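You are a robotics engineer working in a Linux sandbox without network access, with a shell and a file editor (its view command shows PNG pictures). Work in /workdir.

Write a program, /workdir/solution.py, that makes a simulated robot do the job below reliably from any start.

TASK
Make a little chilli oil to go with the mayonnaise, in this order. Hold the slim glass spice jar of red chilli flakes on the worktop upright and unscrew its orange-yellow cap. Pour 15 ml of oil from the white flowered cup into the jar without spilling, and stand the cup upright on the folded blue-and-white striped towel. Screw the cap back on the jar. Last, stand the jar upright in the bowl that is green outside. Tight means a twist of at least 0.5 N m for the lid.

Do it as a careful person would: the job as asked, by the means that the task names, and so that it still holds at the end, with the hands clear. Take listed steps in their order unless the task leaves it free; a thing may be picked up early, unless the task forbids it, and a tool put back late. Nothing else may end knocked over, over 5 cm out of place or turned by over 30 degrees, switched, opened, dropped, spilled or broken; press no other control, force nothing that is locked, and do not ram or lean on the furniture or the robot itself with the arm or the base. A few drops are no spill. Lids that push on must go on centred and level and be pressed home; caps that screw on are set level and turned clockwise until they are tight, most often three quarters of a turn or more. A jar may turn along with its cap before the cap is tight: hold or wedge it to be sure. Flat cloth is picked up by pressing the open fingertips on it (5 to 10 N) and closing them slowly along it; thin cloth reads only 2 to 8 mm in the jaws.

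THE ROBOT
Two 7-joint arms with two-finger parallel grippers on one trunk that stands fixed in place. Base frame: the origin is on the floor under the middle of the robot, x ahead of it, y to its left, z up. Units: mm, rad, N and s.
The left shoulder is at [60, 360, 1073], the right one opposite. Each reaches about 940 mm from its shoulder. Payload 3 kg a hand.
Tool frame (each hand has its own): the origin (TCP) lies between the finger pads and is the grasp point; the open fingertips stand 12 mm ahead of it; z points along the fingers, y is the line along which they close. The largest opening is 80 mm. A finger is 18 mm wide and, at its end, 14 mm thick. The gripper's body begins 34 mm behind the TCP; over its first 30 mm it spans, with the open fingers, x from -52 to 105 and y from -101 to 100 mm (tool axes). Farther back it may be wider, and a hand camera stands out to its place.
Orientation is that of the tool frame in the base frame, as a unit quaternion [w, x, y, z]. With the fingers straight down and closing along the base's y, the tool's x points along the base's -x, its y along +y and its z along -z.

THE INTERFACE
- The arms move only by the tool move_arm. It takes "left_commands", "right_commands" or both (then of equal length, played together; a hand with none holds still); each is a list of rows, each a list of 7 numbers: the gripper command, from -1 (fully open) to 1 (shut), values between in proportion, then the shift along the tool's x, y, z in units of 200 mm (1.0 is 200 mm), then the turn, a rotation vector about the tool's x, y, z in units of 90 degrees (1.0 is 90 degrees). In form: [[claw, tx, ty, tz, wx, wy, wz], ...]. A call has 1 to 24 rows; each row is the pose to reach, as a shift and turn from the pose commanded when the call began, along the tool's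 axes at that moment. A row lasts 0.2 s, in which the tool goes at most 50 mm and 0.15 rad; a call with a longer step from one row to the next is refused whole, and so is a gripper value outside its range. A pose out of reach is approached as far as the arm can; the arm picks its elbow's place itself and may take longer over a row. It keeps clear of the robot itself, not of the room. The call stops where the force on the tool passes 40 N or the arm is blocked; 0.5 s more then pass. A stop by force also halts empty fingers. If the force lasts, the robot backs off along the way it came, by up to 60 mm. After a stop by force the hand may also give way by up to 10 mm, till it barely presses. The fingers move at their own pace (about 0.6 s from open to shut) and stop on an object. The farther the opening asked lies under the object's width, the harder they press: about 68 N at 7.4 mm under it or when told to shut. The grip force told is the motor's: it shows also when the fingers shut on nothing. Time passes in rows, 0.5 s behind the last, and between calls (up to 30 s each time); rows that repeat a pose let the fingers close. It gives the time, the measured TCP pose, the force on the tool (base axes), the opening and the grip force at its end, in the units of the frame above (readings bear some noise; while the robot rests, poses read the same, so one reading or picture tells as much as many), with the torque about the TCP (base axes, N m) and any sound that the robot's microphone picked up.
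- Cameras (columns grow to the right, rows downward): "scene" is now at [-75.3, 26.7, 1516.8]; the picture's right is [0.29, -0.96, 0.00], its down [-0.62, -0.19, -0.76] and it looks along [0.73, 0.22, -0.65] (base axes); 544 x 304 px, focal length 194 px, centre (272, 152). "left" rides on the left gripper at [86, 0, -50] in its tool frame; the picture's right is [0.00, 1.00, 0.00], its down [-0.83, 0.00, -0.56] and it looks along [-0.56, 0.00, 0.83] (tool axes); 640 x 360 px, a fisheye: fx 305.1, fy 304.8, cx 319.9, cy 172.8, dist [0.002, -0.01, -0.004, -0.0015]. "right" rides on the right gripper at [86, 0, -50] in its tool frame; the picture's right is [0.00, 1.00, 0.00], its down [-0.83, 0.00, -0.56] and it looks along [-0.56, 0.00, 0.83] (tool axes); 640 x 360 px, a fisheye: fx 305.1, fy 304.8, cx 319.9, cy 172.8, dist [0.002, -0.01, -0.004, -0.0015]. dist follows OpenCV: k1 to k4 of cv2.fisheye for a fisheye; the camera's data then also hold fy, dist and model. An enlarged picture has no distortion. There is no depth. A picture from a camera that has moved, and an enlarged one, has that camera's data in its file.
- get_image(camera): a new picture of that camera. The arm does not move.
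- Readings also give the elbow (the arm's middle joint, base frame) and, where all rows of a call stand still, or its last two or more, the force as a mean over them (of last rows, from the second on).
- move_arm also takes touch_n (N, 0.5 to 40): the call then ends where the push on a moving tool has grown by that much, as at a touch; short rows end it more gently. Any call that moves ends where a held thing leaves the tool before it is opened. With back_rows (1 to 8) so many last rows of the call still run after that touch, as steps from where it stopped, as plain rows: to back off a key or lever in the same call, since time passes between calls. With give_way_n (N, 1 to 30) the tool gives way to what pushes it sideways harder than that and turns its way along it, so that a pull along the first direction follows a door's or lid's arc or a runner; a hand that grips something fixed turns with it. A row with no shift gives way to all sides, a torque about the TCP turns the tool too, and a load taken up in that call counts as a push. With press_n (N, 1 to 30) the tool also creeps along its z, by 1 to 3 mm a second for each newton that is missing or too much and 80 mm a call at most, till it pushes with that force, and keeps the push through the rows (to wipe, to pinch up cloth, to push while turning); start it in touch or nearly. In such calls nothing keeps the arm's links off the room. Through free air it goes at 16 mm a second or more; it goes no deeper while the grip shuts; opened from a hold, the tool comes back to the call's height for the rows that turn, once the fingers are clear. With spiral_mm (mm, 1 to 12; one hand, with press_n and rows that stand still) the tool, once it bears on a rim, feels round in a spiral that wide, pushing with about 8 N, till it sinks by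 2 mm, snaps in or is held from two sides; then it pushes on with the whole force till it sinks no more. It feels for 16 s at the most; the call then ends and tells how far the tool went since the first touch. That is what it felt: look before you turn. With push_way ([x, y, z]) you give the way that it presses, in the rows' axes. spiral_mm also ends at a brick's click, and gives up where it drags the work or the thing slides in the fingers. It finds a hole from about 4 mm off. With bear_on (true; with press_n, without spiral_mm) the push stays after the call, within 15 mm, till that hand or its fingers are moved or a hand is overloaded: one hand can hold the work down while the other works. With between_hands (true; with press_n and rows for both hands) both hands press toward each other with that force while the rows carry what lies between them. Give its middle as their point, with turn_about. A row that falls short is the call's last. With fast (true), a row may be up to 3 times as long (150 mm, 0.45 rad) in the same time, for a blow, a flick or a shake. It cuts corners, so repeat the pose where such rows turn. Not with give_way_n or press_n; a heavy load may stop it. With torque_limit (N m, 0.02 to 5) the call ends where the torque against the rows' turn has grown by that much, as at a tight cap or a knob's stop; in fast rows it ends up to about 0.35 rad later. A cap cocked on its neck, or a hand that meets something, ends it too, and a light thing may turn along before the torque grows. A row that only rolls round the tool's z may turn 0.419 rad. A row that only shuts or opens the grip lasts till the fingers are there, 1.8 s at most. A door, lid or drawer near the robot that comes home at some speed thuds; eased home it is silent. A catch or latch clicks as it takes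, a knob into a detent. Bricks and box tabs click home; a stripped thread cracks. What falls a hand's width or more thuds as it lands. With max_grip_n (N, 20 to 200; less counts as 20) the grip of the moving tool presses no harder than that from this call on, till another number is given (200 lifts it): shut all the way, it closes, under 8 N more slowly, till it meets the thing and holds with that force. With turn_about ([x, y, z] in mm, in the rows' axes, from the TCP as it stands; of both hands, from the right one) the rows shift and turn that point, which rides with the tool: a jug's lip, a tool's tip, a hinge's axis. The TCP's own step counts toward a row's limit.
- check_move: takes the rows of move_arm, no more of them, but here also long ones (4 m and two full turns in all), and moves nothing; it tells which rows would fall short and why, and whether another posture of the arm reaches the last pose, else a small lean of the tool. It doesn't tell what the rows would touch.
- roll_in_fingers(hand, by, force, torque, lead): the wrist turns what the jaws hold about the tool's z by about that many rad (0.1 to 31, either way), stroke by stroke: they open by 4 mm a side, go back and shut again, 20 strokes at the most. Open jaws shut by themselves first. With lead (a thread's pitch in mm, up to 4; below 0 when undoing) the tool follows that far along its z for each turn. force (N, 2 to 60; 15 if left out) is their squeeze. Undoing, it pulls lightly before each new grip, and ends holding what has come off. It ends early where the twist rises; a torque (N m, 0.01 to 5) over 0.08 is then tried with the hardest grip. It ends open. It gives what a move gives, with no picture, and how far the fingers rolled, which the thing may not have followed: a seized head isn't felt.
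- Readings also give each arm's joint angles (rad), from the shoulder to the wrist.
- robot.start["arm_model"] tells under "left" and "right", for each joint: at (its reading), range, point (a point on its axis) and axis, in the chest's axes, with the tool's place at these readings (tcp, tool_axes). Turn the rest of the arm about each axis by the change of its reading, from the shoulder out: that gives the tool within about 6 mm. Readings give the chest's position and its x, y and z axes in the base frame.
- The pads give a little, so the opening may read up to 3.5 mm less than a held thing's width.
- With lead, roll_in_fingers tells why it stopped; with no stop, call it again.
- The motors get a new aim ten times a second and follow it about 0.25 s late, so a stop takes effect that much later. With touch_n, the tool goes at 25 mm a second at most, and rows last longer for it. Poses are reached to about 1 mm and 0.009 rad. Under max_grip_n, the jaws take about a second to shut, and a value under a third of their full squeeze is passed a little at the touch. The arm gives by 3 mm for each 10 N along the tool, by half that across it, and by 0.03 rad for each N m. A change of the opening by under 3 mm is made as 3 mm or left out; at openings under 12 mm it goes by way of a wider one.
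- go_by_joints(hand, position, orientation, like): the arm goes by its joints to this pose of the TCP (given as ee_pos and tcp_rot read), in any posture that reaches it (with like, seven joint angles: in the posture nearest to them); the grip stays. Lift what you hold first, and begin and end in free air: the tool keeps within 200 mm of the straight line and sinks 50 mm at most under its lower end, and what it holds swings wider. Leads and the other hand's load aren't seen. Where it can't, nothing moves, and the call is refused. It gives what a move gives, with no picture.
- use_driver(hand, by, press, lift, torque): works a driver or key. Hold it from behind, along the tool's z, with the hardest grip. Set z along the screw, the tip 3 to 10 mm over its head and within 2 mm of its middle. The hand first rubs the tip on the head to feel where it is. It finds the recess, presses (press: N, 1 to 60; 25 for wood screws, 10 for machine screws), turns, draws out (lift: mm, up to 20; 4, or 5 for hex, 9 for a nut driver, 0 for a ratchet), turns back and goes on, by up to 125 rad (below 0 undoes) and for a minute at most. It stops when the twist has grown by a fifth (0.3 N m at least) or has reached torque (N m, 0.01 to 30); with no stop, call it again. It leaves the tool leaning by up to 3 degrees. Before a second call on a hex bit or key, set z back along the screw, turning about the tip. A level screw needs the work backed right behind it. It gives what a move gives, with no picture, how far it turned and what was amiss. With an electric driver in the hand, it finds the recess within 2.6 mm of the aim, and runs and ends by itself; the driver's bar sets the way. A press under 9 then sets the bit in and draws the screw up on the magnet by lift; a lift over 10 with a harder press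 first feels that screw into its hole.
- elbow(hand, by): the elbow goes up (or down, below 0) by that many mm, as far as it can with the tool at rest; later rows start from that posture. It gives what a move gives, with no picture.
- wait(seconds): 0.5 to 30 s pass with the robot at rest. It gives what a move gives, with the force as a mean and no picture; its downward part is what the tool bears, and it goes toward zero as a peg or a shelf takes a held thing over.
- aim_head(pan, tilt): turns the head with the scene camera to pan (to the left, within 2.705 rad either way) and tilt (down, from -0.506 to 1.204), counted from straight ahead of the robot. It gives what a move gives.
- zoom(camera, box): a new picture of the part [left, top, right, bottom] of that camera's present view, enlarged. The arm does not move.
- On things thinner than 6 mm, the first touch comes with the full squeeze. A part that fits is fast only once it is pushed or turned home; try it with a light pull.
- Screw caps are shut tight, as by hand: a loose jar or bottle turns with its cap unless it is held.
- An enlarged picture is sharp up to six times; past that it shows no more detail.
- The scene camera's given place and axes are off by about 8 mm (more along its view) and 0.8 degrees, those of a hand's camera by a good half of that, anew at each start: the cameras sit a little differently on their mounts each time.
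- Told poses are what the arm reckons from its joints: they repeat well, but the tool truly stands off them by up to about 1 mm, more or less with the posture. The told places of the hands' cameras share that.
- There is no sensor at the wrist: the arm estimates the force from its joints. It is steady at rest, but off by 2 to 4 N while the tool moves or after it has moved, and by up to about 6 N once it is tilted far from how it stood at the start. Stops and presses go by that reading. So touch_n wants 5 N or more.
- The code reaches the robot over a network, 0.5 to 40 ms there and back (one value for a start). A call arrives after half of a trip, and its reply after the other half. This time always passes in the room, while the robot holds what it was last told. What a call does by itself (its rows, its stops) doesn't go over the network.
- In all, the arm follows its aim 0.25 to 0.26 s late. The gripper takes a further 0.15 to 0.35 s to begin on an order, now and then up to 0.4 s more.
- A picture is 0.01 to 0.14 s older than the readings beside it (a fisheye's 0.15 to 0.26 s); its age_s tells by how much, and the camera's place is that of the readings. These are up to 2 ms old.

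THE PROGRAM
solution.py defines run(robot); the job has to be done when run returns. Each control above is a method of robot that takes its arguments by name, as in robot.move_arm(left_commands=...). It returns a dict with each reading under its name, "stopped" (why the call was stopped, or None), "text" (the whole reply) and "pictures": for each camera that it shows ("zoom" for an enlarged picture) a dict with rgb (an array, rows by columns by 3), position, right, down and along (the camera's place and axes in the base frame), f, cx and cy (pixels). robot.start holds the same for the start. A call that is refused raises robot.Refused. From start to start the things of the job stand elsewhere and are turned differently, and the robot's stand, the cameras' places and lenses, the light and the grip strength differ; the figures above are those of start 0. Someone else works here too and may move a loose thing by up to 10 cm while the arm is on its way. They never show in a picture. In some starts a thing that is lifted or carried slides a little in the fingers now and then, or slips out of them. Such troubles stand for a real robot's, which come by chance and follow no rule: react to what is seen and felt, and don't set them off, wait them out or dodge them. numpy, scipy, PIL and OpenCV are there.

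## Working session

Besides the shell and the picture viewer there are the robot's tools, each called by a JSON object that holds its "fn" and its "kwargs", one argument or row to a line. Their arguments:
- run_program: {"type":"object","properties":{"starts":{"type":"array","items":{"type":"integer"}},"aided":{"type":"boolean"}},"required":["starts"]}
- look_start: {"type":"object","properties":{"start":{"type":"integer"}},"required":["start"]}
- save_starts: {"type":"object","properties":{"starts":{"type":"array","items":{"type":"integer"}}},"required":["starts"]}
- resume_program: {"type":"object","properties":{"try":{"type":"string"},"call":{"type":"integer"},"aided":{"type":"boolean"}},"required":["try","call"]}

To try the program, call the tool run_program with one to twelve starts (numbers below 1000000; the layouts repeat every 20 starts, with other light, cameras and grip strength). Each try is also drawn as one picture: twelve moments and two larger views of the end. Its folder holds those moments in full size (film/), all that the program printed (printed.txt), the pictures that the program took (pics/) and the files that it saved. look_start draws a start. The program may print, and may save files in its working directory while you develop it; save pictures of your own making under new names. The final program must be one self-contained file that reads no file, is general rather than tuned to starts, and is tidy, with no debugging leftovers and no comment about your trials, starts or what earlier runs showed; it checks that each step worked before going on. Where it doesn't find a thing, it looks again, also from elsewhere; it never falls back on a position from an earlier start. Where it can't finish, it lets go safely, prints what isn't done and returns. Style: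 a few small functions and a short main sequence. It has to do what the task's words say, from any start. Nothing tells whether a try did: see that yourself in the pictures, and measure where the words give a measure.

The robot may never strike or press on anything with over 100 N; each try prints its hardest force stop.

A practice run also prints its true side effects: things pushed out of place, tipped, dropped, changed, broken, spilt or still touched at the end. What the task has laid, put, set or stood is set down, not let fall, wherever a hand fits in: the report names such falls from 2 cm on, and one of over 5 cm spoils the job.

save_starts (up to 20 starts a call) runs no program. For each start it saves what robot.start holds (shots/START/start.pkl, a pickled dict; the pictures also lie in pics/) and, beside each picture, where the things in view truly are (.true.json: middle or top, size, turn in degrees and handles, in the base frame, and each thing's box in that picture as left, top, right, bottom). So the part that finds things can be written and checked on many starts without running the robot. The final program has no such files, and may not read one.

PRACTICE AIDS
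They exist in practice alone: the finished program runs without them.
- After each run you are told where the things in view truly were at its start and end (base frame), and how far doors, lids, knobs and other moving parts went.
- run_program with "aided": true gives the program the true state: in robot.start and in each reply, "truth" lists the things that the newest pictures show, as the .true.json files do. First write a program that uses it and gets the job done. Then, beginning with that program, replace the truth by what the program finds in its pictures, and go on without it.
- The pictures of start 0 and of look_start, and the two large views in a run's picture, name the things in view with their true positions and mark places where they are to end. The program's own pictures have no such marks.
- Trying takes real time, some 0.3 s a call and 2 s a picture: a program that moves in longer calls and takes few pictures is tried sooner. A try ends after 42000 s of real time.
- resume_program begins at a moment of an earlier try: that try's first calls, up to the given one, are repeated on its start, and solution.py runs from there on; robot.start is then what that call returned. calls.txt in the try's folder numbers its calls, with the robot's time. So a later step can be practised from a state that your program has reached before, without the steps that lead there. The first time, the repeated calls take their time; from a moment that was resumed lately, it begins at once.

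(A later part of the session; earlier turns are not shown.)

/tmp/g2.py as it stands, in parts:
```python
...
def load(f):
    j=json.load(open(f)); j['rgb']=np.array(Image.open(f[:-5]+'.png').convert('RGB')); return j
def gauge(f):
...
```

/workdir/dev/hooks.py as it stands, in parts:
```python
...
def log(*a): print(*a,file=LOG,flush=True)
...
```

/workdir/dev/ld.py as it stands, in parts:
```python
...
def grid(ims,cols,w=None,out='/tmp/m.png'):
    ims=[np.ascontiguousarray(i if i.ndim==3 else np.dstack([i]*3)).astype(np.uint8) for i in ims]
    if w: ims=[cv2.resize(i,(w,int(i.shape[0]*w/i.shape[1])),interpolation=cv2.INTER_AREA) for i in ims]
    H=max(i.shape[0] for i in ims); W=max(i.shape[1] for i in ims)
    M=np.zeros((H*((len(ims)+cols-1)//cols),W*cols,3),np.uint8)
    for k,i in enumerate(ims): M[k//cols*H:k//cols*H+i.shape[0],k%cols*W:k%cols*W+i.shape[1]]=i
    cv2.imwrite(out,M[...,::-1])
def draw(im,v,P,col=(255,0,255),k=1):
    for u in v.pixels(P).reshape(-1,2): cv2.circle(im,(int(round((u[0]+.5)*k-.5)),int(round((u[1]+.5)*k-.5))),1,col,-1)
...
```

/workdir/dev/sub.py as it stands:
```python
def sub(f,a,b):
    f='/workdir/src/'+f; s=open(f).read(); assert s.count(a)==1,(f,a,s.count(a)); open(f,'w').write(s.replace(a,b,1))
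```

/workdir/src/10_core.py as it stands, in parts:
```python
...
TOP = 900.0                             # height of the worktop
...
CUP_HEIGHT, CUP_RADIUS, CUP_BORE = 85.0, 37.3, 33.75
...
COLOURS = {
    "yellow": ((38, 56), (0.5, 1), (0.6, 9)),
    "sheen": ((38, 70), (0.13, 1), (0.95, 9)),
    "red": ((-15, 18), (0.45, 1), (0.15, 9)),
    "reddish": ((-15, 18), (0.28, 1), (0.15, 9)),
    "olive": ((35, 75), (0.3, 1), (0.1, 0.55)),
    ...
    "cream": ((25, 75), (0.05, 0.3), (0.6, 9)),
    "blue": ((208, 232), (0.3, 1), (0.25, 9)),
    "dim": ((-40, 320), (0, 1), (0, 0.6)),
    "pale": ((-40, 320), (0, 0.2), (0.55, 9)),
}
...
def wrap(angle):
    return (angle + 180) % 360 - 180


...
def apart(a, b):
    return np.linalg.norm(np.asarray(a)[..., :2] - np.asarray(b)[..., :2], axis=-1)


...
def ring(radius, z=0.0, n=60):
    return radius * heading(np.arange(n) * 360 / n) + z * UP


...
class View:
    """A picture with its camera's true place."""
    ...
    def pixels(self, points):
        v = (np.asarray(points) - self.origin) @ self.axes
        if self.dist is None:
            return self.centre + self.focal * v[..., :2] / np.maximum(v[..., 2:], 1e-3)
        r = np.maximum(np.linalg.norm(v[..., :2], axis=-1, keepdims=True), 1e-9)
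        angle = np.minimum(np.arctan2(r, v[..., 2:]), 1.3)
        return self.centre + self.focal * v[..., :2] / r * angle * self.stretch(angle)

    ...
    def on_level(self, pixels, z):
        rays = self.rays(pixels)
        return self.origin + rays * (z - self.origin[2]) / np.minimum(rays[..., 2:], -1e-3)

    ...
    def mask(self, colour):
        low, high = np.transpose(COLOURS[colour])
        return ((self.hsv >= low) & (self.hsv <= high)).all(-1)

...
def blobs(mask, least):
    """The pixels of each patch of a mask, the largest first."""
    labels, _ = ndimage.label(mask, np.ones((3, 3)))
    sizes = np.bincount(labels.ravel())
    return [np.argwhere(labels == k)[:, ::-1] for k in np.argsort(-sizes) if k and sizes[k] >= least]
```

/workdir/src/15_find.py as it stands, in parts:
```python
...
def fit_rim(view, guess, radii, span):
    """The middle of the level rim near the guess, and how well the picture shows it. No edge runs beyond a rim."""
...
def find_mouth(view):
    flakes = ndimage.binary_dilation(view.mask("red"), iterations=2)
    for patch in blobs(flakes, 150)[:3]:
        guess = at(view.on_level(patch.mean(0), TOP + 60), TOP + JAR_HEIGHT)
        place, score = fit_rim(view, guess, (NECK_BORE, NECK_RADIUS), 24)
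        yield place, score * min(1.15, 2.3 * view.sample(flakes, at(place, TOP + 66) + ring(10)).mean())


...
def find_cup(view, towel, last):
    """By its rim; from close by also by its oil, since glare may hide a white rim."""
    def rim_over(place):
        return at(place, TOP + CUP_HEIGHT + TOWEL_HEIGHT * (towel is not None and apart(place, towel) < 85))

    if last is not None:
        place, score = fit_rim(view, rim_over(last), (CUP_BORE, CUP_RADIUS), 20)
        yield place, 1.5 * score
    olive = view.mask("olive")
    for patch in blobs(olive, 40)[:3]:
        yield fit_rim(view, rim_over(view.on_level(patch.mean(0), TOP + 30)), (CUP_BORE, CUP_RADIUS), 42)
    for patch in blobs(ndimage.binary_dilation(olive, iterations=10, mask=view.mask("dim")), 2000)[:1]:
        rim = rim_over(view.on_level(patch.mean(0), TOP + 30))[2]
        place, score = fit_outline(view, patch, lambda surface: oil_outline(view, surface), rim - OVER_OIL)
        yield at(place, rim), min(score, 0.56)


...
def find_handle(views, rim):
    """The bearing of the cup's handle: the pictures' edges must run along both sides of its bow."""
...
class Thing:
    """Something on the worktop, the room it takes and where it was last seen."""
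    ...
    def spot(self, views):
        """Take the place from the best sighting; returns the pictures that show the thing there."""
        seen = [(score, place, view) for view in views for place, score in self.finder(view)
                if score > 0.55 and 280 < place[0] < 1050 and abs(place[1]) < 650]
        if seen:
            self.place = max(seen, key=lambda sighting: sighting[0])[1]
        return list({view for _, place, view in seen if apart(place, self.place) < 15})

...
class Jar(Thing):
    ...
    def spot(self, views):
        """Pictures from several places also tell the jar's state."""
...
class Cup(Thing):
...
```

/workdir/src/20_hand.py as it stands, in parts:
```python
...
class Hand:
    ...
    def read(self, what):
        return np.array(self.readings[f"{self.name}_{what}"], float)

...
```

```bash
cd /workdir && sed -n '114,140p;344,358p' runs/060_start215/log.txt | cut -c1-420; echo; for s in 13783 24905; do grep -c . runs/059_start$s/calls.txt; done; grep -h TOPUP runs/060_*/log.txt | awk '{printf "%s x %.1f d %.2f -> %.2f  (%.2f) aim %.2f\n",$2,$3,$4,$5,$4-$5,$6}' | head -70
```

```text
===== pour_oil
211.1 l travel/_leant/_sounds [ 395.2   58.5 1102.8   26.4   39.9] op 80.0 F [-0.3 -1.   0.5] Mz -0.16 q [ 36 -22  17 142 -39  58 -80]   
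212.6 l travel/_leant/_sounds [ 391.9   22.2 1089.4   10.    43.9] op 80.0 F [ 0.7 -2.1  0.9] Mz 0.03 q [ 37 -21  17 145 -49  45 -83]   
214.0 l travel/_leant/_sounds [ 393.3   21.9 1016.5   10.    43.9] op 80.0 F [ 1.8 -1.9  0.7] Mz -0.12 q [ 33 -14  20 147 -60  40 -70]   
  view 11 {'cap': array([ 601., -160.,  909.]), 'cap_rot': (-164.0, 0), 'jar': array([595., -22., 950.]), 'jar_rot': (173.0, 0), 'cup': array([434.4,  32.2, 943. ])}
  spot cup 1 [433.7  32.8 985. ] 150.0 err -0.6 -0.7
215.4 l take_cup/take/grip/_leant/_sounds [ 393.2   22.  1016.5   10.    43.9] op 80.0 F [ 1.8 -1.9  0.8] Mz -0.12 q [ 33 -14  20 147 -60  40 -70]   
216.5 l travel/_leant/_sounds [ 392.6   25.5 1016.5    9.9   44.2] op 80.0 F [ 1.6 -1.8  0.7] Mz -0.11 q [ 33 -14  20 148 -61  39 -69]   
217.9 l take/_leant/_sounds [410.2  28.4 997.6  10.   43.9] op 80.0 F [ 0.9 -1.2 -0.2] Mz -0.02 q [ 31 -10  19 147 -65  38 -67]   
220.2 l take/_leant/_sounds [433.8  33.6 973.3  10.   43.9] op 80.0 F [ 0.8 -3.1  0.9] Mz 0.09 q [ 29  -5  18 145 -72  36 -63] {'touch_n': 12}  
221.8 l take_cup/take/grip/_leant/_sounds [433.7  33.7 973.3  10.   43.9] op 74.3 F [ 0.4 -2.2  1.5] Mz 0.13 q [ 29  -5  18 145 -72  36 -63]   
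226.3 l __init__/_myg/gauge/_leant/_sounds [433.7  33.7 973.3  10.   43.9] op 74.3 F [ 0.5 -2.5  1.2] Mz 0.09 q [ 29  -5  18 145 -72  36 -63] {'seconds': 4}  
  view 12 {'cap': array([ 601., -160.,  909.]), 'cap_rot': (-164.0, 0), 'jar': array([595., -22., 950.]), 'jar_rot': (173.0, 0), 'cup': array([434.4,  33.2, 943. ])}
  gauge depth 25.83 upright 44.41 [ 8.2  0.4 -8.9]
231.2 l carry/_leant/_sounds [433.9  33.2 998.    9.9  44.2] op 74.3 F [ 1.8 -3.1 -2.5] Mz 0.14 q [ 29  -8  18 145 -68  36 -67]   
234.2 l carry/_leant/_sounds [ 433.3   33.2 1098.4   10.4   43.9] op 74.3 F [ 1.1 -2.4 -3.2] Mz -0.08 q [ 33 -19  16 142 -50  43 -87]   
237.9 l carry/_leant/_sounds [ 530.8 -110.4 1099.2   56.5   43.7] op 74.3 F [-1.9  0.7 -0.1] Mz -0.18 q [ 43  32  20  74 -49  98 -59]   ['left hand out of reach, approached as far as the arm can: row 16 (row 16: the arm would meet the other arm; short by 6.0 mm and 0.035 rad)']
239.4 l persist/pour_oil/carry/_leant/_sounds [ 530.7 -110.4 1099.6   56.9   43.7] op 74.3 F [-1.9  0.8 -0.1] Mz -0.28 q [ 43  33  20  74 -48  99 -59] {'seconds': 1}  
243.6 l clear_hands/_leant/_sounds [ 434.3   34.2 1098.3   10.    43.9] op 74.3 F [ 0.2 -3.  -2.8] Mz 0.09 q [ 32 -19  17 142 -50  42 -87]   
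246.5 l clear_hands/_leant/_sounds [433.4  33.8 997.9   9.6  43.9] op 73.8 F [ 1.1 -2.5 -1.4] Mz 0.02 q [ 28  -8  20 145 -67  36 -68]   
248.3 l set_down/_leant/_sounds [433.7  32.  978.1  10.   43.9] op 73.8 F [-0.2 -2.5 -2. ] Mz 0.07 q [ 27  -5  20 145 -71  36 -64] {'touch_n': 10}  
250.5 l set_down/_leant/_sounds [433.9  33.1 973.3  10.   43.9] op 73.8 F [ 0.  -3.  -0.7] Mz 0.05 q [ 27  -5  20 145 -72  36 -63] {'touch_n': 6} STOP stopped in row 8 (left hand): the force on the tool changed by as much as was asked; the commanded pose now lies on the row's line, as far along as the tool got ["stopped in row 8 (left hand): the force on the tool changed by as much as was asked; the commanded pose no
251.4 l clear_hands/let_go/grip/_leant/_sounds [433.9  33.  973.4  10.1  44. ] op 80.0 F [-0.3 -2.9  0.9] Mz 0.07 q [ 27  -5  20 145 -72  36 -63]   
253.5 l let_go/_leant/_sounds [426.7  31.3 980.2  10.1  44. ] op 80.0 F [ 0.4 -2.6 -0.4] Mz -0.08 q [ 28  -6  21 145 -70  37 -64]   
255.3 l let_go/_leant/_sounds [ 391.8   25.8 1016.1   10.1   44. ] op 80.0 F [ 1.2 -2.5  1.1] Mz -0.11 q [ 31 -14  22 148 -60  39 -70]   
256.0 l clear_hands/let_go/grip/_leant/_sounds [ 392.    25.8 1016.1   10.1   44. ] op 80.0 F [ 1.2 -2.5  1.1] Mz -0.1 q [ 31 -14  22 148 -60  39 -70]   
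257.1 r travel/_leant/_sounds [ 419.9 -399.9 1219.3  180.2   -0.1] op 79.8 F [-0.7  0.1 -0.5] Mz 0.02 q [-25 -37  14 130   8  85 -15]   
615.3 l take_cup/take/grip/_leant/_sounds [ 426.    71.8 1016.5  285.9   43.7] op 80.0 F [ 2.4 -3.  -3.2] Mz -0.18 q [  1 -21  34 153  83  36  74]   
616.5 l travel/_leant/_sounds [ 424.7   72.4 1016.5  285.9   44.4] op 80.0 F [ 2.8 -3.2 -4.1] Mz -0.05 q [  2 -21  33 153  85  36  73]   
617.8 l take/_leant/_sounds [428.8  56.3 997.6 286.3  43.9] op 80.0 F [ 3.1 -4.4 -3.9] Mz -0.14 q [  2 -15  36 151  88  31  70]   
620.1 l take/_leant/_sounds [436.1  33.  972.9 285.8  43.7] op 80.0 F [ 2.4 -2.8 -3.8] Mz 0.04 q [  3  -7  38 147  92  26  65] {'touch_n': 12}  
621.8 l take_cup/take/grip/_leant/_sounds [435.8  33.  972.8 285.8  44.1] op 74.5 F [ 1.4 -2.7 -4. ] Mz 0.11 q [  3  -7  38 147  92  26  65]   
626.3 l __init__/_myg/gauge/_leant/_sounds [435.9  33.1 972.8 285.8  44.1] op 74.5 F [ 1.4 -2.6 -4. ] Mz 0.13 q [  3  -7  38 147  92  26  65] {'seconds': 4}  
  view 42 {'cap': array([ 601., -160.,  909.]), 'cap_rot': (-164.0, 0), 'jar': array([595., -22., 950.]), 'jar_rot': (173.0, 0), 'cup': array([436.1,  31.9, 943. ])}
  gauge depth 25.90 upright 44.65 [ 9.2  0.7 -9.2]
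628.4 l carry/_leant/_sounds [436.   33.  998.3 285.8  44.2] op 74.5 F [ 2.1 -4.8 -7. ] Mz -0.09 q [  3 -11  37 147  88  28  70]   
632.3 l carry/_leant/_sounds [580.   99.8 997.7 260.4  43.9] op 74.5 F [ 1.9 -1.7 -6.9] Mz -0.13 q [ -8  12  25 121  50  54  64]   
635.0 l carry/_leant/_sounds [662.2  67.2 998.8 235.1  44.1] op 74.5 F [ 1.5  0.  -6.4] Mz -0.08 q [-4 37 25 84 28 77 64]   
639.5 l pour_oil/_myg/gauge/_leant/_sounds [662.2  67.2 998.8 235.1  44.1] op 74.5 F [ 1.5  0.  -6.4] Mz -0.08 q [-4 37 25 84 28 77 64] {'seconds': 4}  
  view 43 {'cap': array([ 601., -160.,  909.]), 'cap_rot': (-164.0, 0), 'jar': array([595., -22., 950.]), 'jar_rot': (173.0, 0), 'cup': array([661.2,  66.6, 969. ])}
  gauge depth 25.44 upright 44.23 [ 9.1  0.4 -9.3]
641.6 l carry/_leant/_sounds [641.8  38.2 999.6 234.6  44.1] op 74.5 F [ 0.2 -0.6 -8.6] Mz 0.02 q [-3 35 27 88 29 75 65]   

406
393
True x 3.7 d 21.78 -> 17.99  (3.79) aim 68.62
True x 1.0 d 17.99 -> 16.79  (1.20) aim 69.54
True x 1.0 d 16.79 -> 15.71  (1.09) aim 70.59
True x 0.7 d 15.71 -> 15.23  (0.47) aim 71.29
True x 0.4 d 15.23 -> 15.09  (0.14) aim 71.44
True x 0.7 d 15.09 -> 14.17  (0.93) aim 71.85
True x 3.7 d 21.30 -> 17.74  (3.56) aim 69.03
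True x 0.7 d 17.74 -> 16.96  (0.78) aim 69.50
True x 1.0 d 16.96 -> 15.67  (1.30) aim 70.44
True x 1.3 d 15.67 -> 14.56  (1.11) aim 71.87
True x 0.7 d 14.56 -> 13.86  (0.70) aim 72.33
True x 1.3 d 14.38 -> 12.67  (1.71) aim 73.06
True x 3.7 d 21.67 -> 17.90  (3.77) aim 68.71
True x 0.4 d 17.90 -> 17.36  (0.54) aim 69.11
True x 0.4 d 17.36 -> 16.92  (0.44) aim 69.57
True x 0.7 d 16.92 -> 16.45  (0.47) aim 70.21
True x 0.7 d 16.45 -> 16.32  (0.14) aim 70.62
True x 1.3 d 16.32 -> 15.40  (0.92) aim 71.28
True x 3.7 d 21.38 -> 17.65  (3.73) aim 68.95
True x 0.4 d 17.65 -> 17.22  (0.43) aim 69.32
True x 1.0 d 17.22 -> 16.30  (0.92) aim 70.22
True x 0.7 d 16.30 -> 15.98  (0.32) aim 70.76
True x 0.7 d 15.98 -> 15.88  (0.10) aim 71.04
True x 1.3 d 15.88 -> 14.84  (1.04) aim 71.67
True x 3.7 d 22.10 -> 18.03  (4.07) aim 68.35
True x 0.4 d 18.03 -> 17.84  (0.19) aim 69.00
True x 1.3 d 17.84 -> 16.46  (1.38) aim 69.93
True x 1.3 d 16.46 -> 15.50  (0.96) aim 71.15
True x 1.0 d 15.50 -> 14.71  (0.79) aim 71.75
True x 0.7 d 14.71 -> 13.85  (0.86) aim 72.20
True x 3.7 d 23.51 -> 19.76  (3.76) aim 67.18
True x 0.4 d 19.76 -> 19.40  (0.35) aim 67.56
True x 0.7 d 19.40 -> 18.70  (0.71) aim 68.10
True x 1.3 d 18.70 -> 17.63  (1.06) aim 69.20
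True x 0.7 d 17.63 -> 16.96  (0.67) aim 69.59
True x 1.0 d 16.96 -> 16.37  (0.59) aim 70.44
True x 3.7 d 25.11 -> 21.22  (3.88) aim 65.91
True x 0.7 d 21.22 -> 20.25  (0.98) aim 66.61
True x 0.4 d 20.25 -> 19.60  (0.65) aim 67.16
True x 1.0 d 19.60 -> 18.55  (1.05) aim 68.19
True x 1.0 d 18.55 -> 17.29  (1.26) aim 69.07
True x 0.7 d 17.29 -> 16.60  (0.69) aim 69.89
True x 3.7 d 20.48 -> 17.08  (3.40) aim 69.72
True x 1.3 d 17.08 -> 16.23  (0.85) aim 70.60
True x 0.4 d 16.23 -> 15.32  (0.91) aim 70.55
True x 0.7 d 15.32 -> 14.71  (0.61) aim 71.64
True x 1.0 d 14.71 -> 14.00  (0.71) aim 72.47
True x 1.0 d 14.00 -> 13.32  (0.69) aim 73.13
False x 3.7 d 25.44 -> 25.02  (0.42) aim 65.65
True x 1.0 d 25.02 -> 23.65  (1.37) aim 63.89
True x 1.0 d 23.65 -> 22.43  (1.22) aim 64.94
True x 0.4 d 22.43 -> 21.05  (1.38) aim 65.42
True x 1.3 d 21.05 -> 19.74  (1.31) aim 67.24
False x 1.0 d 19.74 -> 20.18  (-0.44) aim 68.07
```

```bash
cd /workdir && grep -c . /dev/null; cat > /tmp/g4.py <<'E'
exec(open('/tmp/g2.py').read().split("if __name__")[0])
import sys
def gauges(run):
    d='/workdir/runs/'+run
    calls=[l.split() for l in open(d+'/calls.txt')]
    zs=sorted(glob.glob(d+'/pics/*_zoom.json'),key=lambda z:int(os.path.basename(z).split('_')[0]))
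    kinds=[calls[i-1][3] for i,c in enumerate(calls) if c[3]=='zoom']
    return [z for z,k in zip(zs,kinds) if k=='wait']
if __name__=='__main__':
    ims=[]
    for run,ks in (('060_start207',(0,1)),('060_start209',(0,1)),('060_start215',(5,6))):
        G=gauges(run)
        for k in ks:
            v,rim,oil,rs,os_,dep,r,sk=gauge(G[k]); print(run,k,'depth %.2f shares %.2f %.2f skew %.1f'%(dep,rs,os_,sk),r,'rimz %.2f oilz %.2f'%(rim[2]-v.origin[2],oil[2]-v.origin[2]))
            im=v.rgb.copy(); draw(im,v,rim+ring(CUP_BORE,n=50)); draw(im,v,oil+ring(CUP_BORE,n=50),(0,255,255)); ims.append(im)
    grid(ims[0::2]+ims[1::2],3,560)
E
python3 /tmp/g4.py
```

```text
0
060_start207 0 depth 22.32 shares 1.00 0.93 skew -0.5 [ 7.54  5.89 -8.33] rimz -84.43 oilz -144.60
060_start207 1 depth 21.66 shares 1.00 1.00 skew -0.7 [ 7.53  5.84 -8.34] rimz -84.46 oilz -145.29
060_start209 0 depth 22.46 shares 1.00 0.97 skew -0.5 [11.84 -0.95 -8.68] rimz -81.23 oilz -141.27
060_start209 1 depth 22.08 shares 0.99 0.97 skew -0.6 [11.84 -0.91 -8.69] rimz -81.21 oilz -141.63
060_start215 5 depth 25.88 shares 0.99 0.91 skew -0.6 [10.68 -2.44 -7.67] rimz -82.71 oilz -139.32
060_start215 6 depth 25.46 shares 0.98 1.00 skew -0.8 [10.69 -2.45 -7.66] rimz -82.69 oilz -139.73
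```

View /tmp/m.png

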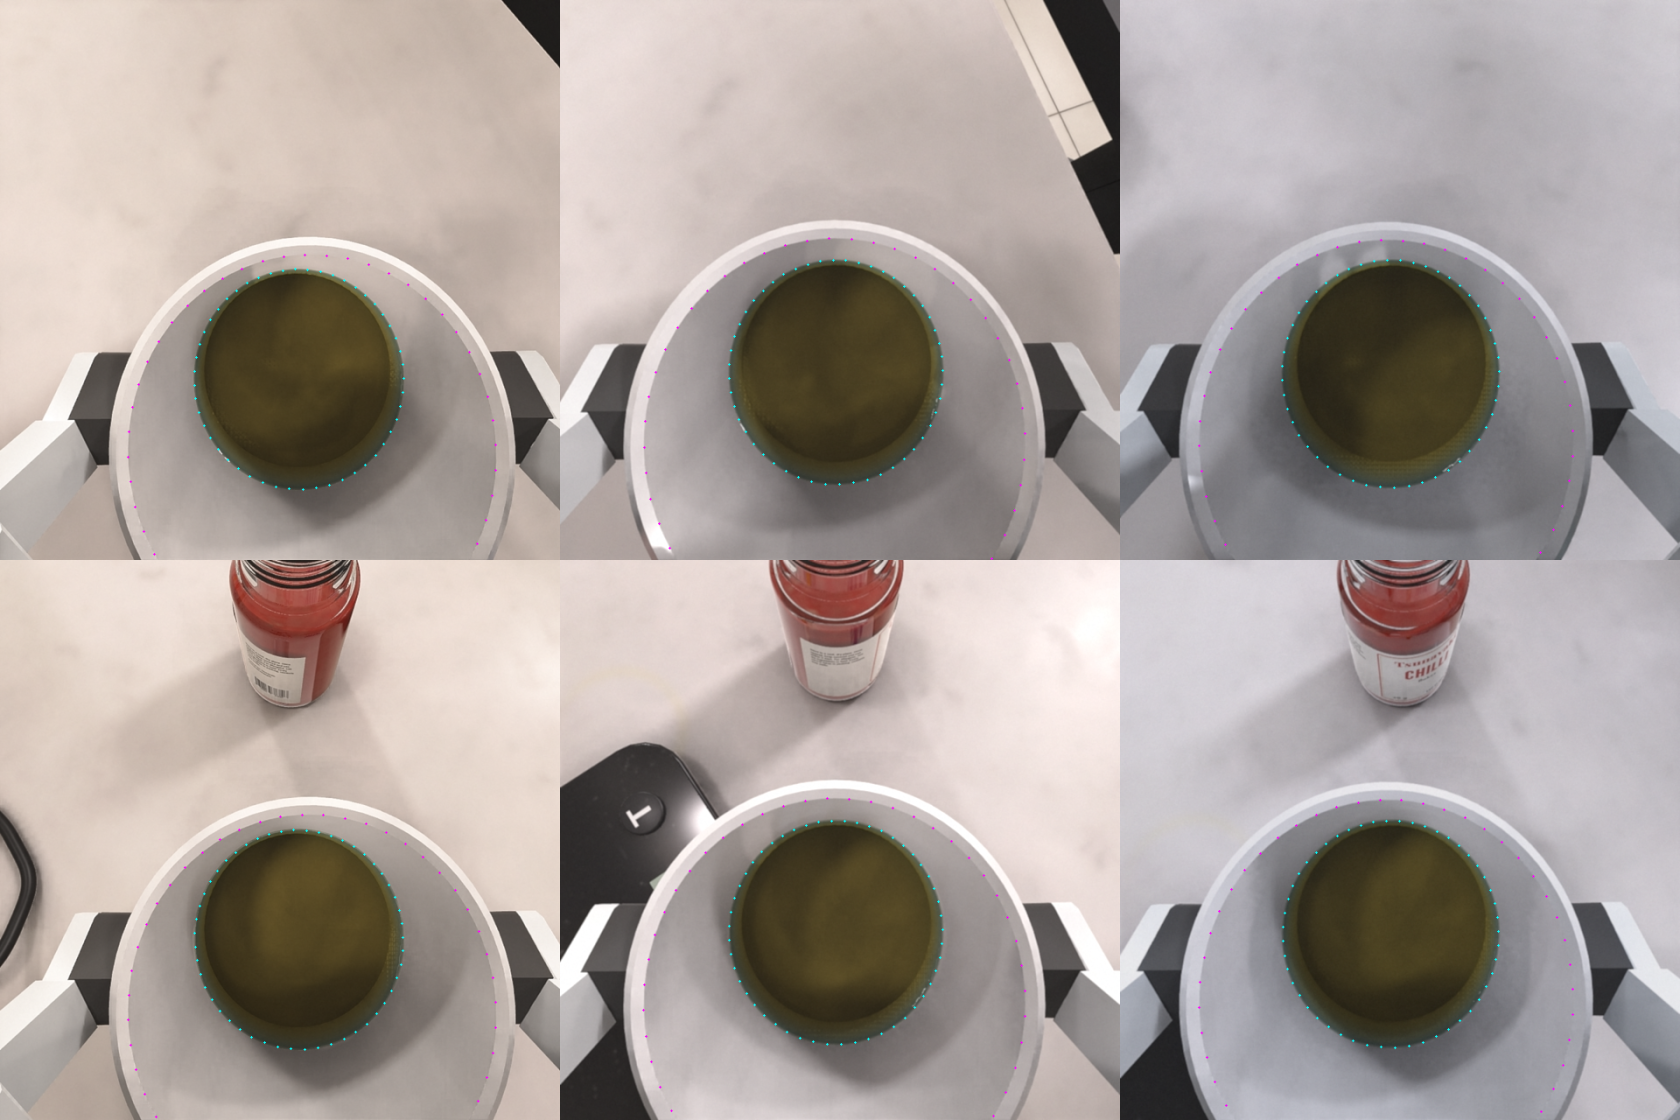

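```bash
cd /workdir && cat > /tmp/g5.py <<'E'
import glob,re,numpy as np
out=[]
for f in sorted(glob.glob('/workdir/runs/0[2-6]*/log.txt')):
    g=None; tipped=False; t=0
    for l in open(f):
        m=re.search(r'gauge depth ([\d.]+) upright ([\d.]+)',l)
        if re.match(r'\d',l): t=float(l.split()[0]); who=l.split()[2]
        if m:
            d=float(m.group(1))
            if g is not None and not tipped: out.append((f.split('/')[-2],g[0],round(d-g[0],2),round(t-g[1]),g[2][:8],who[:8]))
            g=(d,t,who); tipped=False
        elif 'tip' in l: tipped=True
x=np.array([o[2] for o in out]); print(len(x),np.percentile(x,[0,5,25,50,75,95,100]))
for o in out:
    if abs(o[2])>0.15: print(o)
E
python3 /tmp/g5.py; sed -n '/TOPUP/,$p' runs/060_start206/log.txt | grep -n "gauge depth\|spot jar\|TOPUP" | cut -c1-150
```

```text
111 [-1.02  -0.565 -0.045  0.01   0.03   0.09   0.53 ]
('024_start111', 19.77, -1.02, 5, 'pour_oil', 'pour_oil')
('024_start116', 19.11, -0.74, 10, 'pour_oil', 'pour_oil')
('025_start112', 22.63, -0.3, 11, 'pour_oil', 'persist/')
('031_start118', 26.54, -0.25, 12, 'pour_oil', 'persist/')
('031_start118', 26.51, -0.49, 13, 'pour_oil', 'persist/')
('031_start118', 26.5, -0.17, 13, 'pour_oil', 'persist/')
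('034_start161', 24.35, -0.47, 22, 'pour_oil', 'persist/')
('034_start165', 23.49, -0.47, 18, 'pour_oil', 'persist/')
('034_start166', 25.01, -0.68, 10, 'pour_oil', 'persist/')
('034_start168', 24.71, -0.31, 18, 'pour_oil', 'persist/')
('034_start178', 25.57, -0.45, 15, 'pour_oil', 'persist/')
('035_start171', 25.35, -0.68, 10, 'pour_oil', 'persist/')
('035_start175', 24.48, -0.84, 10, 'pour_oil', 'persist/')
('035_start176', 22.79, -0.38, 18, 'pour_oil', 'persist/')
('060_start206', 13.86, 0.53, 73, 'pour_oil', '__init__')
('060_start207', 22.31, -0.64, 18, '__init__', 'pour_oil')
('060_start209', 22.45, -0.35, 16, '__init__', 'pour_oil')
('060_start215', 25.9, -0.46, 13, '__init__', 'pour_oil')
1:TOPUP True 3.7 21.296089733507245 17.739008537623192 69.02630790608845
4:  spot jar 1 [ 518.9   39.8 1000. ] open err 0.3 0.9
29:  gauge depth 16.96 upright 44.16 [ 8.6  0.7 -8.3]
30:TOPUP True 0.7 17.739008537623192 16.963379394025452 69.50208458210156
33:  spot jar 1 [ 519.    39.7 1000. ] open err 0.3 1.1
58:  gauge depth 15.67 upright 44.00 [ 8.4  0.8 -8.4]
59:TOPUP True 1.0 16.963379394025452 15.666928307255958 70.43711554235293
62:  spot jar 1 [ 518.8   39.7 1000. ] open err 0.1 0.9
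89:  gauge depth 14.56 upright 43.99 [ 8.3  0.4 -8. ]
90:TOPUP True 1.3 15.666928307255958 14.560128001604625 71.86818158212698
93:  spot jar 1 [ 518.8   39.7 1000. ] open err 0.2 0.9
120:  gauge depth 13.86 upright 43.94 [ 8.3  0.  -8.3]
121:TOPUP True 0.7 14.560128001604625 13.85592406627488 72.33430841771751
124:  spot jar 1 NOT open 
153:  spot jar 4 NOT loose 
154:  spot jar 4 [ 518.4   40.6 1000. ] open err -0.4 0.6
171:  gauge depth 14.39 upright 44.39 [ 8.5  0.5 -8.1]
176:  gauge depth 14.38 upright 44.07 [ 8.5  0.1 -8. ]
179:  spot jar 1 [ 517.7   39.5 1000. ] open err -0.6 -0.0
206:  gauge depth 12.67 upright 44.06 [ 8.6 -0.  -8. ]
207:TOPUP True 1.3 14.378985612743008 12.665684353548073 73.06342544913673
```

```bash
cd /workdir && cat dev/t_weigh.py; cat > /tmp/petal.py <<'E'
exec(open('/workdir/dev/ld.py').read())
S=pickle.load(open('/tmp/surveys.pkl','rb'))
def mk(d):
    v=View.__new__(View); v.__dict__.update(d); return v
COLOURS['petal']=((200,240),(0.14,0.6),(0.55,9))
COLOURS['leaf']=((62,160),(0.08,1),(0.15,9))
for s,(V,T) in S.items():
    V=[mk(d) for d in V]; row=[]
    for v in V:
        m=ndimage.binary_dilation(v.mask('petal'),iterations=3)&ndimage.binary_dilation(v.mask('green'),iterations=3)
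        m=ndimage.binary_dilation(m,iterations=4)
        B=blobs(m,100)
        row.append([(len(b),int(apart(v.on_level(b.mean(0),TOP+25),T['cup']))) for b in B[:3]])
    if int(s)%4==0 or not any(r and r[0][1]<55 for r in row): print(s,row)
E
python3 /tmp/petal.py | cut -c1-260
```

```text
def weigh(k,name):
    if name=='open_jar':
        for j,S in (((612,41),(820,110)),((586,113),(820,110)),((698,226),(870,160)),((671,88),(870,160)),((665,194),(870,160))):
            if apart(k.jar.place[:2],j)<12: DEV['S']=at(S,TOP+18)
    S=DEV.get('S')
    if name!='stand_jar_in_bowl' or S is None: return
    jar=k.jar; home=jar.place.copy(); goal=at(S+[-15,10,0],TOP+18+GRIP_CAP)
    for _ in range(2):
      try:
        hand,start,end=take_from_above(k,jar,TOP+GRIP_CAP,goal,lift=15)
        carry(hand,jar,[raised(start,33),*k.way(jar,raised(start,33),raised(end,15))]); set_down(hand,end); let_go(hand); hand.park()
        p=posed(S+[-150,0,0],TOP+230,180,5)
        k.left.travel(p); v=k.left.look(); cv2.imwrite(f'weigh_{name}.png',v.rgb[...,::-1]); k.left.park()
        hand.travel(backed(end,60)); hand.grip(55); hand.move(end,touch_n=10); hand.grip(0)
        carry(hand,jar,[raised(end,15),*k.way(jar,raised(end,15),raised(start,33))]); set_down(hand,start); let_go(hand); confirm(hand,jar,home); return
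      except Trouble as e: print('weigh',e); clear_hands(k); k.survey(); k.shunned=[]
DEV['before']=weigh
0 [[], [(116, 29), (113, 32)], [], [(140, 33), (103, 34)]]
9 [[(155, 344), (117, 34)], [], [], []]
100 [[], [(117, 31), (113, 34)], [], [(141, 34)]]
104 [[], [], [(166, 32)], [(157, 30)]]
108 [[], [(158, 34), (112, 29)], [(118, 33)], [(154, 35), (103, 30)]]
112 [[(134, 32)], [(160, 35), (113, 27)], [(148, 32)], [(161, 37), (136, 29), (114, 30)]]
116 [[(108, 36)], [(161, 30), (118, 29), (104, 515)], [(127, 36)], [(161, 31), (135, 27)]]
120 [[], [(111, 32), (104, 29)], [(112, 1314)], [(111, 31), (102, 30)]]
128 [[(122, 36), (107, 35)], [(160, 40), (112, 37)], [(132, 36)], [(160, 38), (117, 37)]]
136 [[(116, 38)], [(161, 32), (117, 28)], [(116, 38)], [(155, 32), (117, 26)]]
140 [[], [(122, 33), (117, 31)], [], [(146, 31), (117, 31)]]
144 [[], [], [(160, 34)], [(139, 35)]]
149 [[(199, 338), (104, 34)], [], [], []]
160 [[], [(122, 27), (118, 31)], [], [(148, 31), (118, 35)]]
168 [[(130, 36)], [(154, 28), (104, 29)], [(127, 31)], [(161, 28), (108, 27)]]
169 [[(155, 334), (115, 35)], [], [], []]
164 [[], [], [(152, 37)], [(153, 34)]]
172 [[(135, 31)], [(151, 30)], [(140, 32)], [(161, 30), (128, 30), (104, 25)]]
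176 [[(108, 34)], [(155, 40), (117, 35)], [(120, 32)], [(155, 38), (123, 35)]]
184 [[], [], [(155, 31)], [(159, 38)]]
188 [[], [(166, 30), (112, 30)], [(106, 34)], [(169, 31), (114, 29)]]
196 [[(105, 36)], [(161, 30), (117, 26)], [(128, 35)], [(166, 32), (134, 29), (129, 26)]]
180 [[], [(130, 31), (109, 32)], [], [(161, 34), (118, 33)]]
189 [[(148, 340), (104, 36)], [], [], []]
192 [[(141, 34)], [(147, 33), (106, 27)], [(134, 35)], [(160, 33), (123, 29), (117, 28)]]
200 [[], [(118, 33), (117, 31)], [], [(137, 33), (104, 34)]]
204 [[], [], [(144, 34)], [(150, 32)]]
212 [[(135, 35)], [(160, 31), (119, 28)], [(141, 33)], [(167, 31), (130, 28), (119, 32)]]
```

```bash
cd /workdir && python3 - <<'E'
exec(open('dev/sub.py').read())
sub('10_core.py','''    "blue": ((208, 232), (0.3, 1), (0.25, 9)),
''','''    "blue": ((208, 232), (0.3, 1), (0.25, 9)),
    "sky": ((200, 240), (0.14, 0.6), (0.55, 9)),
''')
sub('15_find.py','''    """By its rim; from close by also by its oil, since glare may hide a white rim."""''','''    """By a rim near oil or flowers; from close by also by its oil alone, since glare may hide a white rim."""''')
sub('15_find.py','''    for patch in blobs(olive, 40)[:3]:
        yield fit_rim(view, rim_over(view.on_level(patch.mean(0), TOP + 30)), (CUP_BORE, CUP_RADIUS), 42)
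''','''    leaves, petals = (ndimage.binary_dilation(view.mask(colour), iterations=3) for colour in ("green", "sky"))
    for patch in blobs(olive, 40)[:3] + blobs(leaves & petals, 10)[:3]:
        yield fit_rim(view, rim_over(view.on_level(patch.mean(0), TOP + 25)), (CUP_BORE, CUP_RADIUS), 42)
''')
E
cat > /tmp/cupcheck.py <<'E'
exec(open('/workdir/dev/ld.py').read())
S=pickle.load(open('/tmp/surveys.pkl','rb'))
def mk(d):
    v=View.__new__(View); v.__dict__.update(d); return v
part=int(sys.argv[1]); t0=time.time()
for s,(V,T) in list(S.items())[part::2]:
    V=[mk(d) for d in V]
    towel=Thing('towel',find_towel,1,1); towel.place=T.get('towel')
    c=Cup(towel); seen=[(sc,apart(p,T['cup'])) for v in V for p,sc in c.finder(v)]
    showing=c.spot(V)
    print(s,len(showing),'err %.1f handle %.0f best %.2f false %.2f'%(apart(c.place,T['cup']),wrap(c.handle-T['handle']),max(a for a,b in seen),max([a for a,b in seen if b>15],default=0)) if showing else 'NOT',flush=True)
print('t',time.time()-t0)
E
(python3 /tmp/cupcheck.py 0 > /tmp/c0.txt & python3 /tmp/cupcheck.py 1 > /tmp/c1.txt; wait); cat /tmp/c0.txt /tmp/c1.txt | awk '$1=="t"||$3=="NOT"||$2<2||$4>6||$6>8||$6<-8||$8<0.7||$10>0.45'; cat /tmp/c0.txt /tmp/c1.txt | wc -l
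python3 - <<'E'
exec(open('/workdir/dev/ld.py').read())
import json,os
from PIL import Image
d='/workdir/runs/060_start206/pics/'
fs=sorted(glob.glob(d+'*.png'),key=lambda z:int(os.path.basename(z).split('_')[0]))
names=[os.path.basename(f) for f in fs]
L=[f for i,f in enumerate(fs) if 'left' in f and i and 'zoom' in fs[i-1]]
print([os.path.basename(f) for f in L])
ims=[]
for f in L[:8]:
    j=json.load(open(f[:-4]+'.json')); j['rgb']=np.array(Image.open(f).convert('RGB')); v=View(j)
    print([(p.round(1),round(s,2)) for p,s in find_mouth(v)])
    ims.append(cv2.resize(j['rgb'][0:180,230:410],None,fx=2,fy=2))
grid(ims,4)
E
```

```text
103 4 err 3.3 handle -2 best 0.95 false 0.52
105 4 err 4.3 handle -24 best 0.82 false 0.00
163 4 err 0.9 handle 0 best 0.95 false 0.53
166 4 err 2.9 handle -2 best 0.95 false 0.51
162 4 err 1.2 handle -2 best 0.94 false 0.54
177 2 err 6.3 handle 0 best 0.84 false 0.34
t 225.93706464767456
112 3 err 1.2 handle -76 best 0.81 false 0.34
172 4 err 1.1 handle 128 best 0.82 false 0.35
t 223.20440101623535
82
['170_left.png', '206_left.png', '234_left.png', '262_left.png', '292_left.png', '322_left.png', '374_left.png', '409_left.png']
[(array([ 518.9,   48.4, 1000. ]), np.float64(0.7)), (array([ 518.9,   48.5, 1000. ]), np.float64(0.71))]
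[(array([ 518.4,   48.6, 1000. ]), np.float64(0.58)), (array([ 521. ,   48.1, 1000. ]), np.float64(0.58))]
[(array([ 518.5,   48.4, 1000. ]), np.float64(0.58)), (array([ 519.1,   48.7, 1000. ]), np.float64(0.51))]
[(array([ 519.8,   48.7, 1000. ]), np.float64(0.57)), (array([ 519.6,   48.7, 1000. ]), np.float64(0.56))]
[(array([ 521.1,   47.8, 1000. ]), np.float64(0.52)), (array([ 521.1,   47.8, 1000. ]), np.float64(0.52))]
[(array([ 520.9,   48.2, 1000. ]), np.float64(0.53)), (array([ 521. ,   48.2, 1000. ]), np.float64(0.53))]
[(array([ 520.9,   47.5, 1000. ]), np.float64(0.53)), (array([ 520.9,   47.4, 1000. ]), np.float64(0.52))]
[]
```

View /tmp/m.png

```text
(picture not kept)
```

```bash
cd /workdir; grep -n "sky" src/*.py; grep -h "spot cup 4\|spot cup 8" runs/0*_start{105,112,172}/log.txt | cut -c1-100 | head; cat > /tmp/hd.py <<'E'
exec(open('/workdir/dev/ld.py').read())
S=pickle.load(open('/tmp/surveys.pkl','rb'))
def mk(d):
    v=View.__new__(View); v.__dict__.update(d); return v
ims=[]
for s in ('105','112','172','192','212'):
    V,T=S[s]; V=[mk(d) for d in V]
    towel=Thing('towel',find_towel,1,1); towel.place=T.get('towel')
    c=Cup(towel); showing=c.spot(V)
    print(s,round(T['handle']%360),'all',c.handle,'each',[(find_handle([v],c.place),v in showing) for v in V])
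    if s in ('105','112','172'):
      for v in V:
        u=v.pixels(c.place-[0,0,30]).astype(int); x0,y0=max(u[0]-60,0),min(max(u[1]-60,0),240)
        ims.append(cv2.resize(v.rgb[y0:y0+120,x0:x0+120],None,fx=2.5,fy=2.5))
grid(ims,4)
E
python3 /tmp/hd.py
```

```text
src/10_core.py:35:    "sky": ((200, 240), (0.14, 0.6), (0.55, 9)),
src/15_find.py:93:    leaves, petals = (ndimage.binary_dilation(view.mask(colour), iterations=3) for colour in ("green", "sky"))
  spot cup 4 [ 674.  -107.4  985. ] None err -1.8 -1.2
  spot cup 4 [ 674.6 -107.8  985. ] 284.0 err -2.3 -1.6
  spot cup 4 [ 674.4 -107.4  985. ] 284.0 err -2.1 -1.2
  spot cup 4 [ 729.7 -224.   985. ] None err -0.6 -1.0
  spot cup 4 [ 728.7 -225.6  985. ] 34.0 err 0.0 -1.4
  spot cup 4 [ 727.2 -226.7  985. ] 28.0 err 1.0 -1.0
  spot cup 4 [ 726.3 -225.6  985. ] 26.0 err 0.6 0.9
  spot cup 4 [ 725.2 -225.3  985. ] 32.0 err 0.7 -0.0
  spot cup 4 [ 725.4 -227.7  985. ] 170.0 err -1.3 -0.7
  spot cup 4 [ 717.2 -226.5  985. ] 176.0 err 6.9 0.6
105 288 all 264.0 each [(np.float64(290.0), True), (np.float64(266.0), True), (np.float64(284.0), True), (np.float64(266.0), True)]
112 322 all 246.0 each [(np.float64(320.0), True), (np.float64(252.0), False), (np.float64(318.0), True), (np.float64(246.0), True)]
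172 322 all 90.0 each [(np.float64(318.0), True), (np.float64(0.0), True), (np.float64(318.0), True), (np.float64(244.0), True)]
192 322 all 322.0 each [(np.float64(322.0), True), (np.float64(332.0), False), (np.float64(320.0), True), (np.float64(132.0), True)]
212 322 all 330.0 each [(np.float64(320.0), True), (np.float64(250.0), False), (np.float64(318.0), True), (np.float64(330.0), True)]
```

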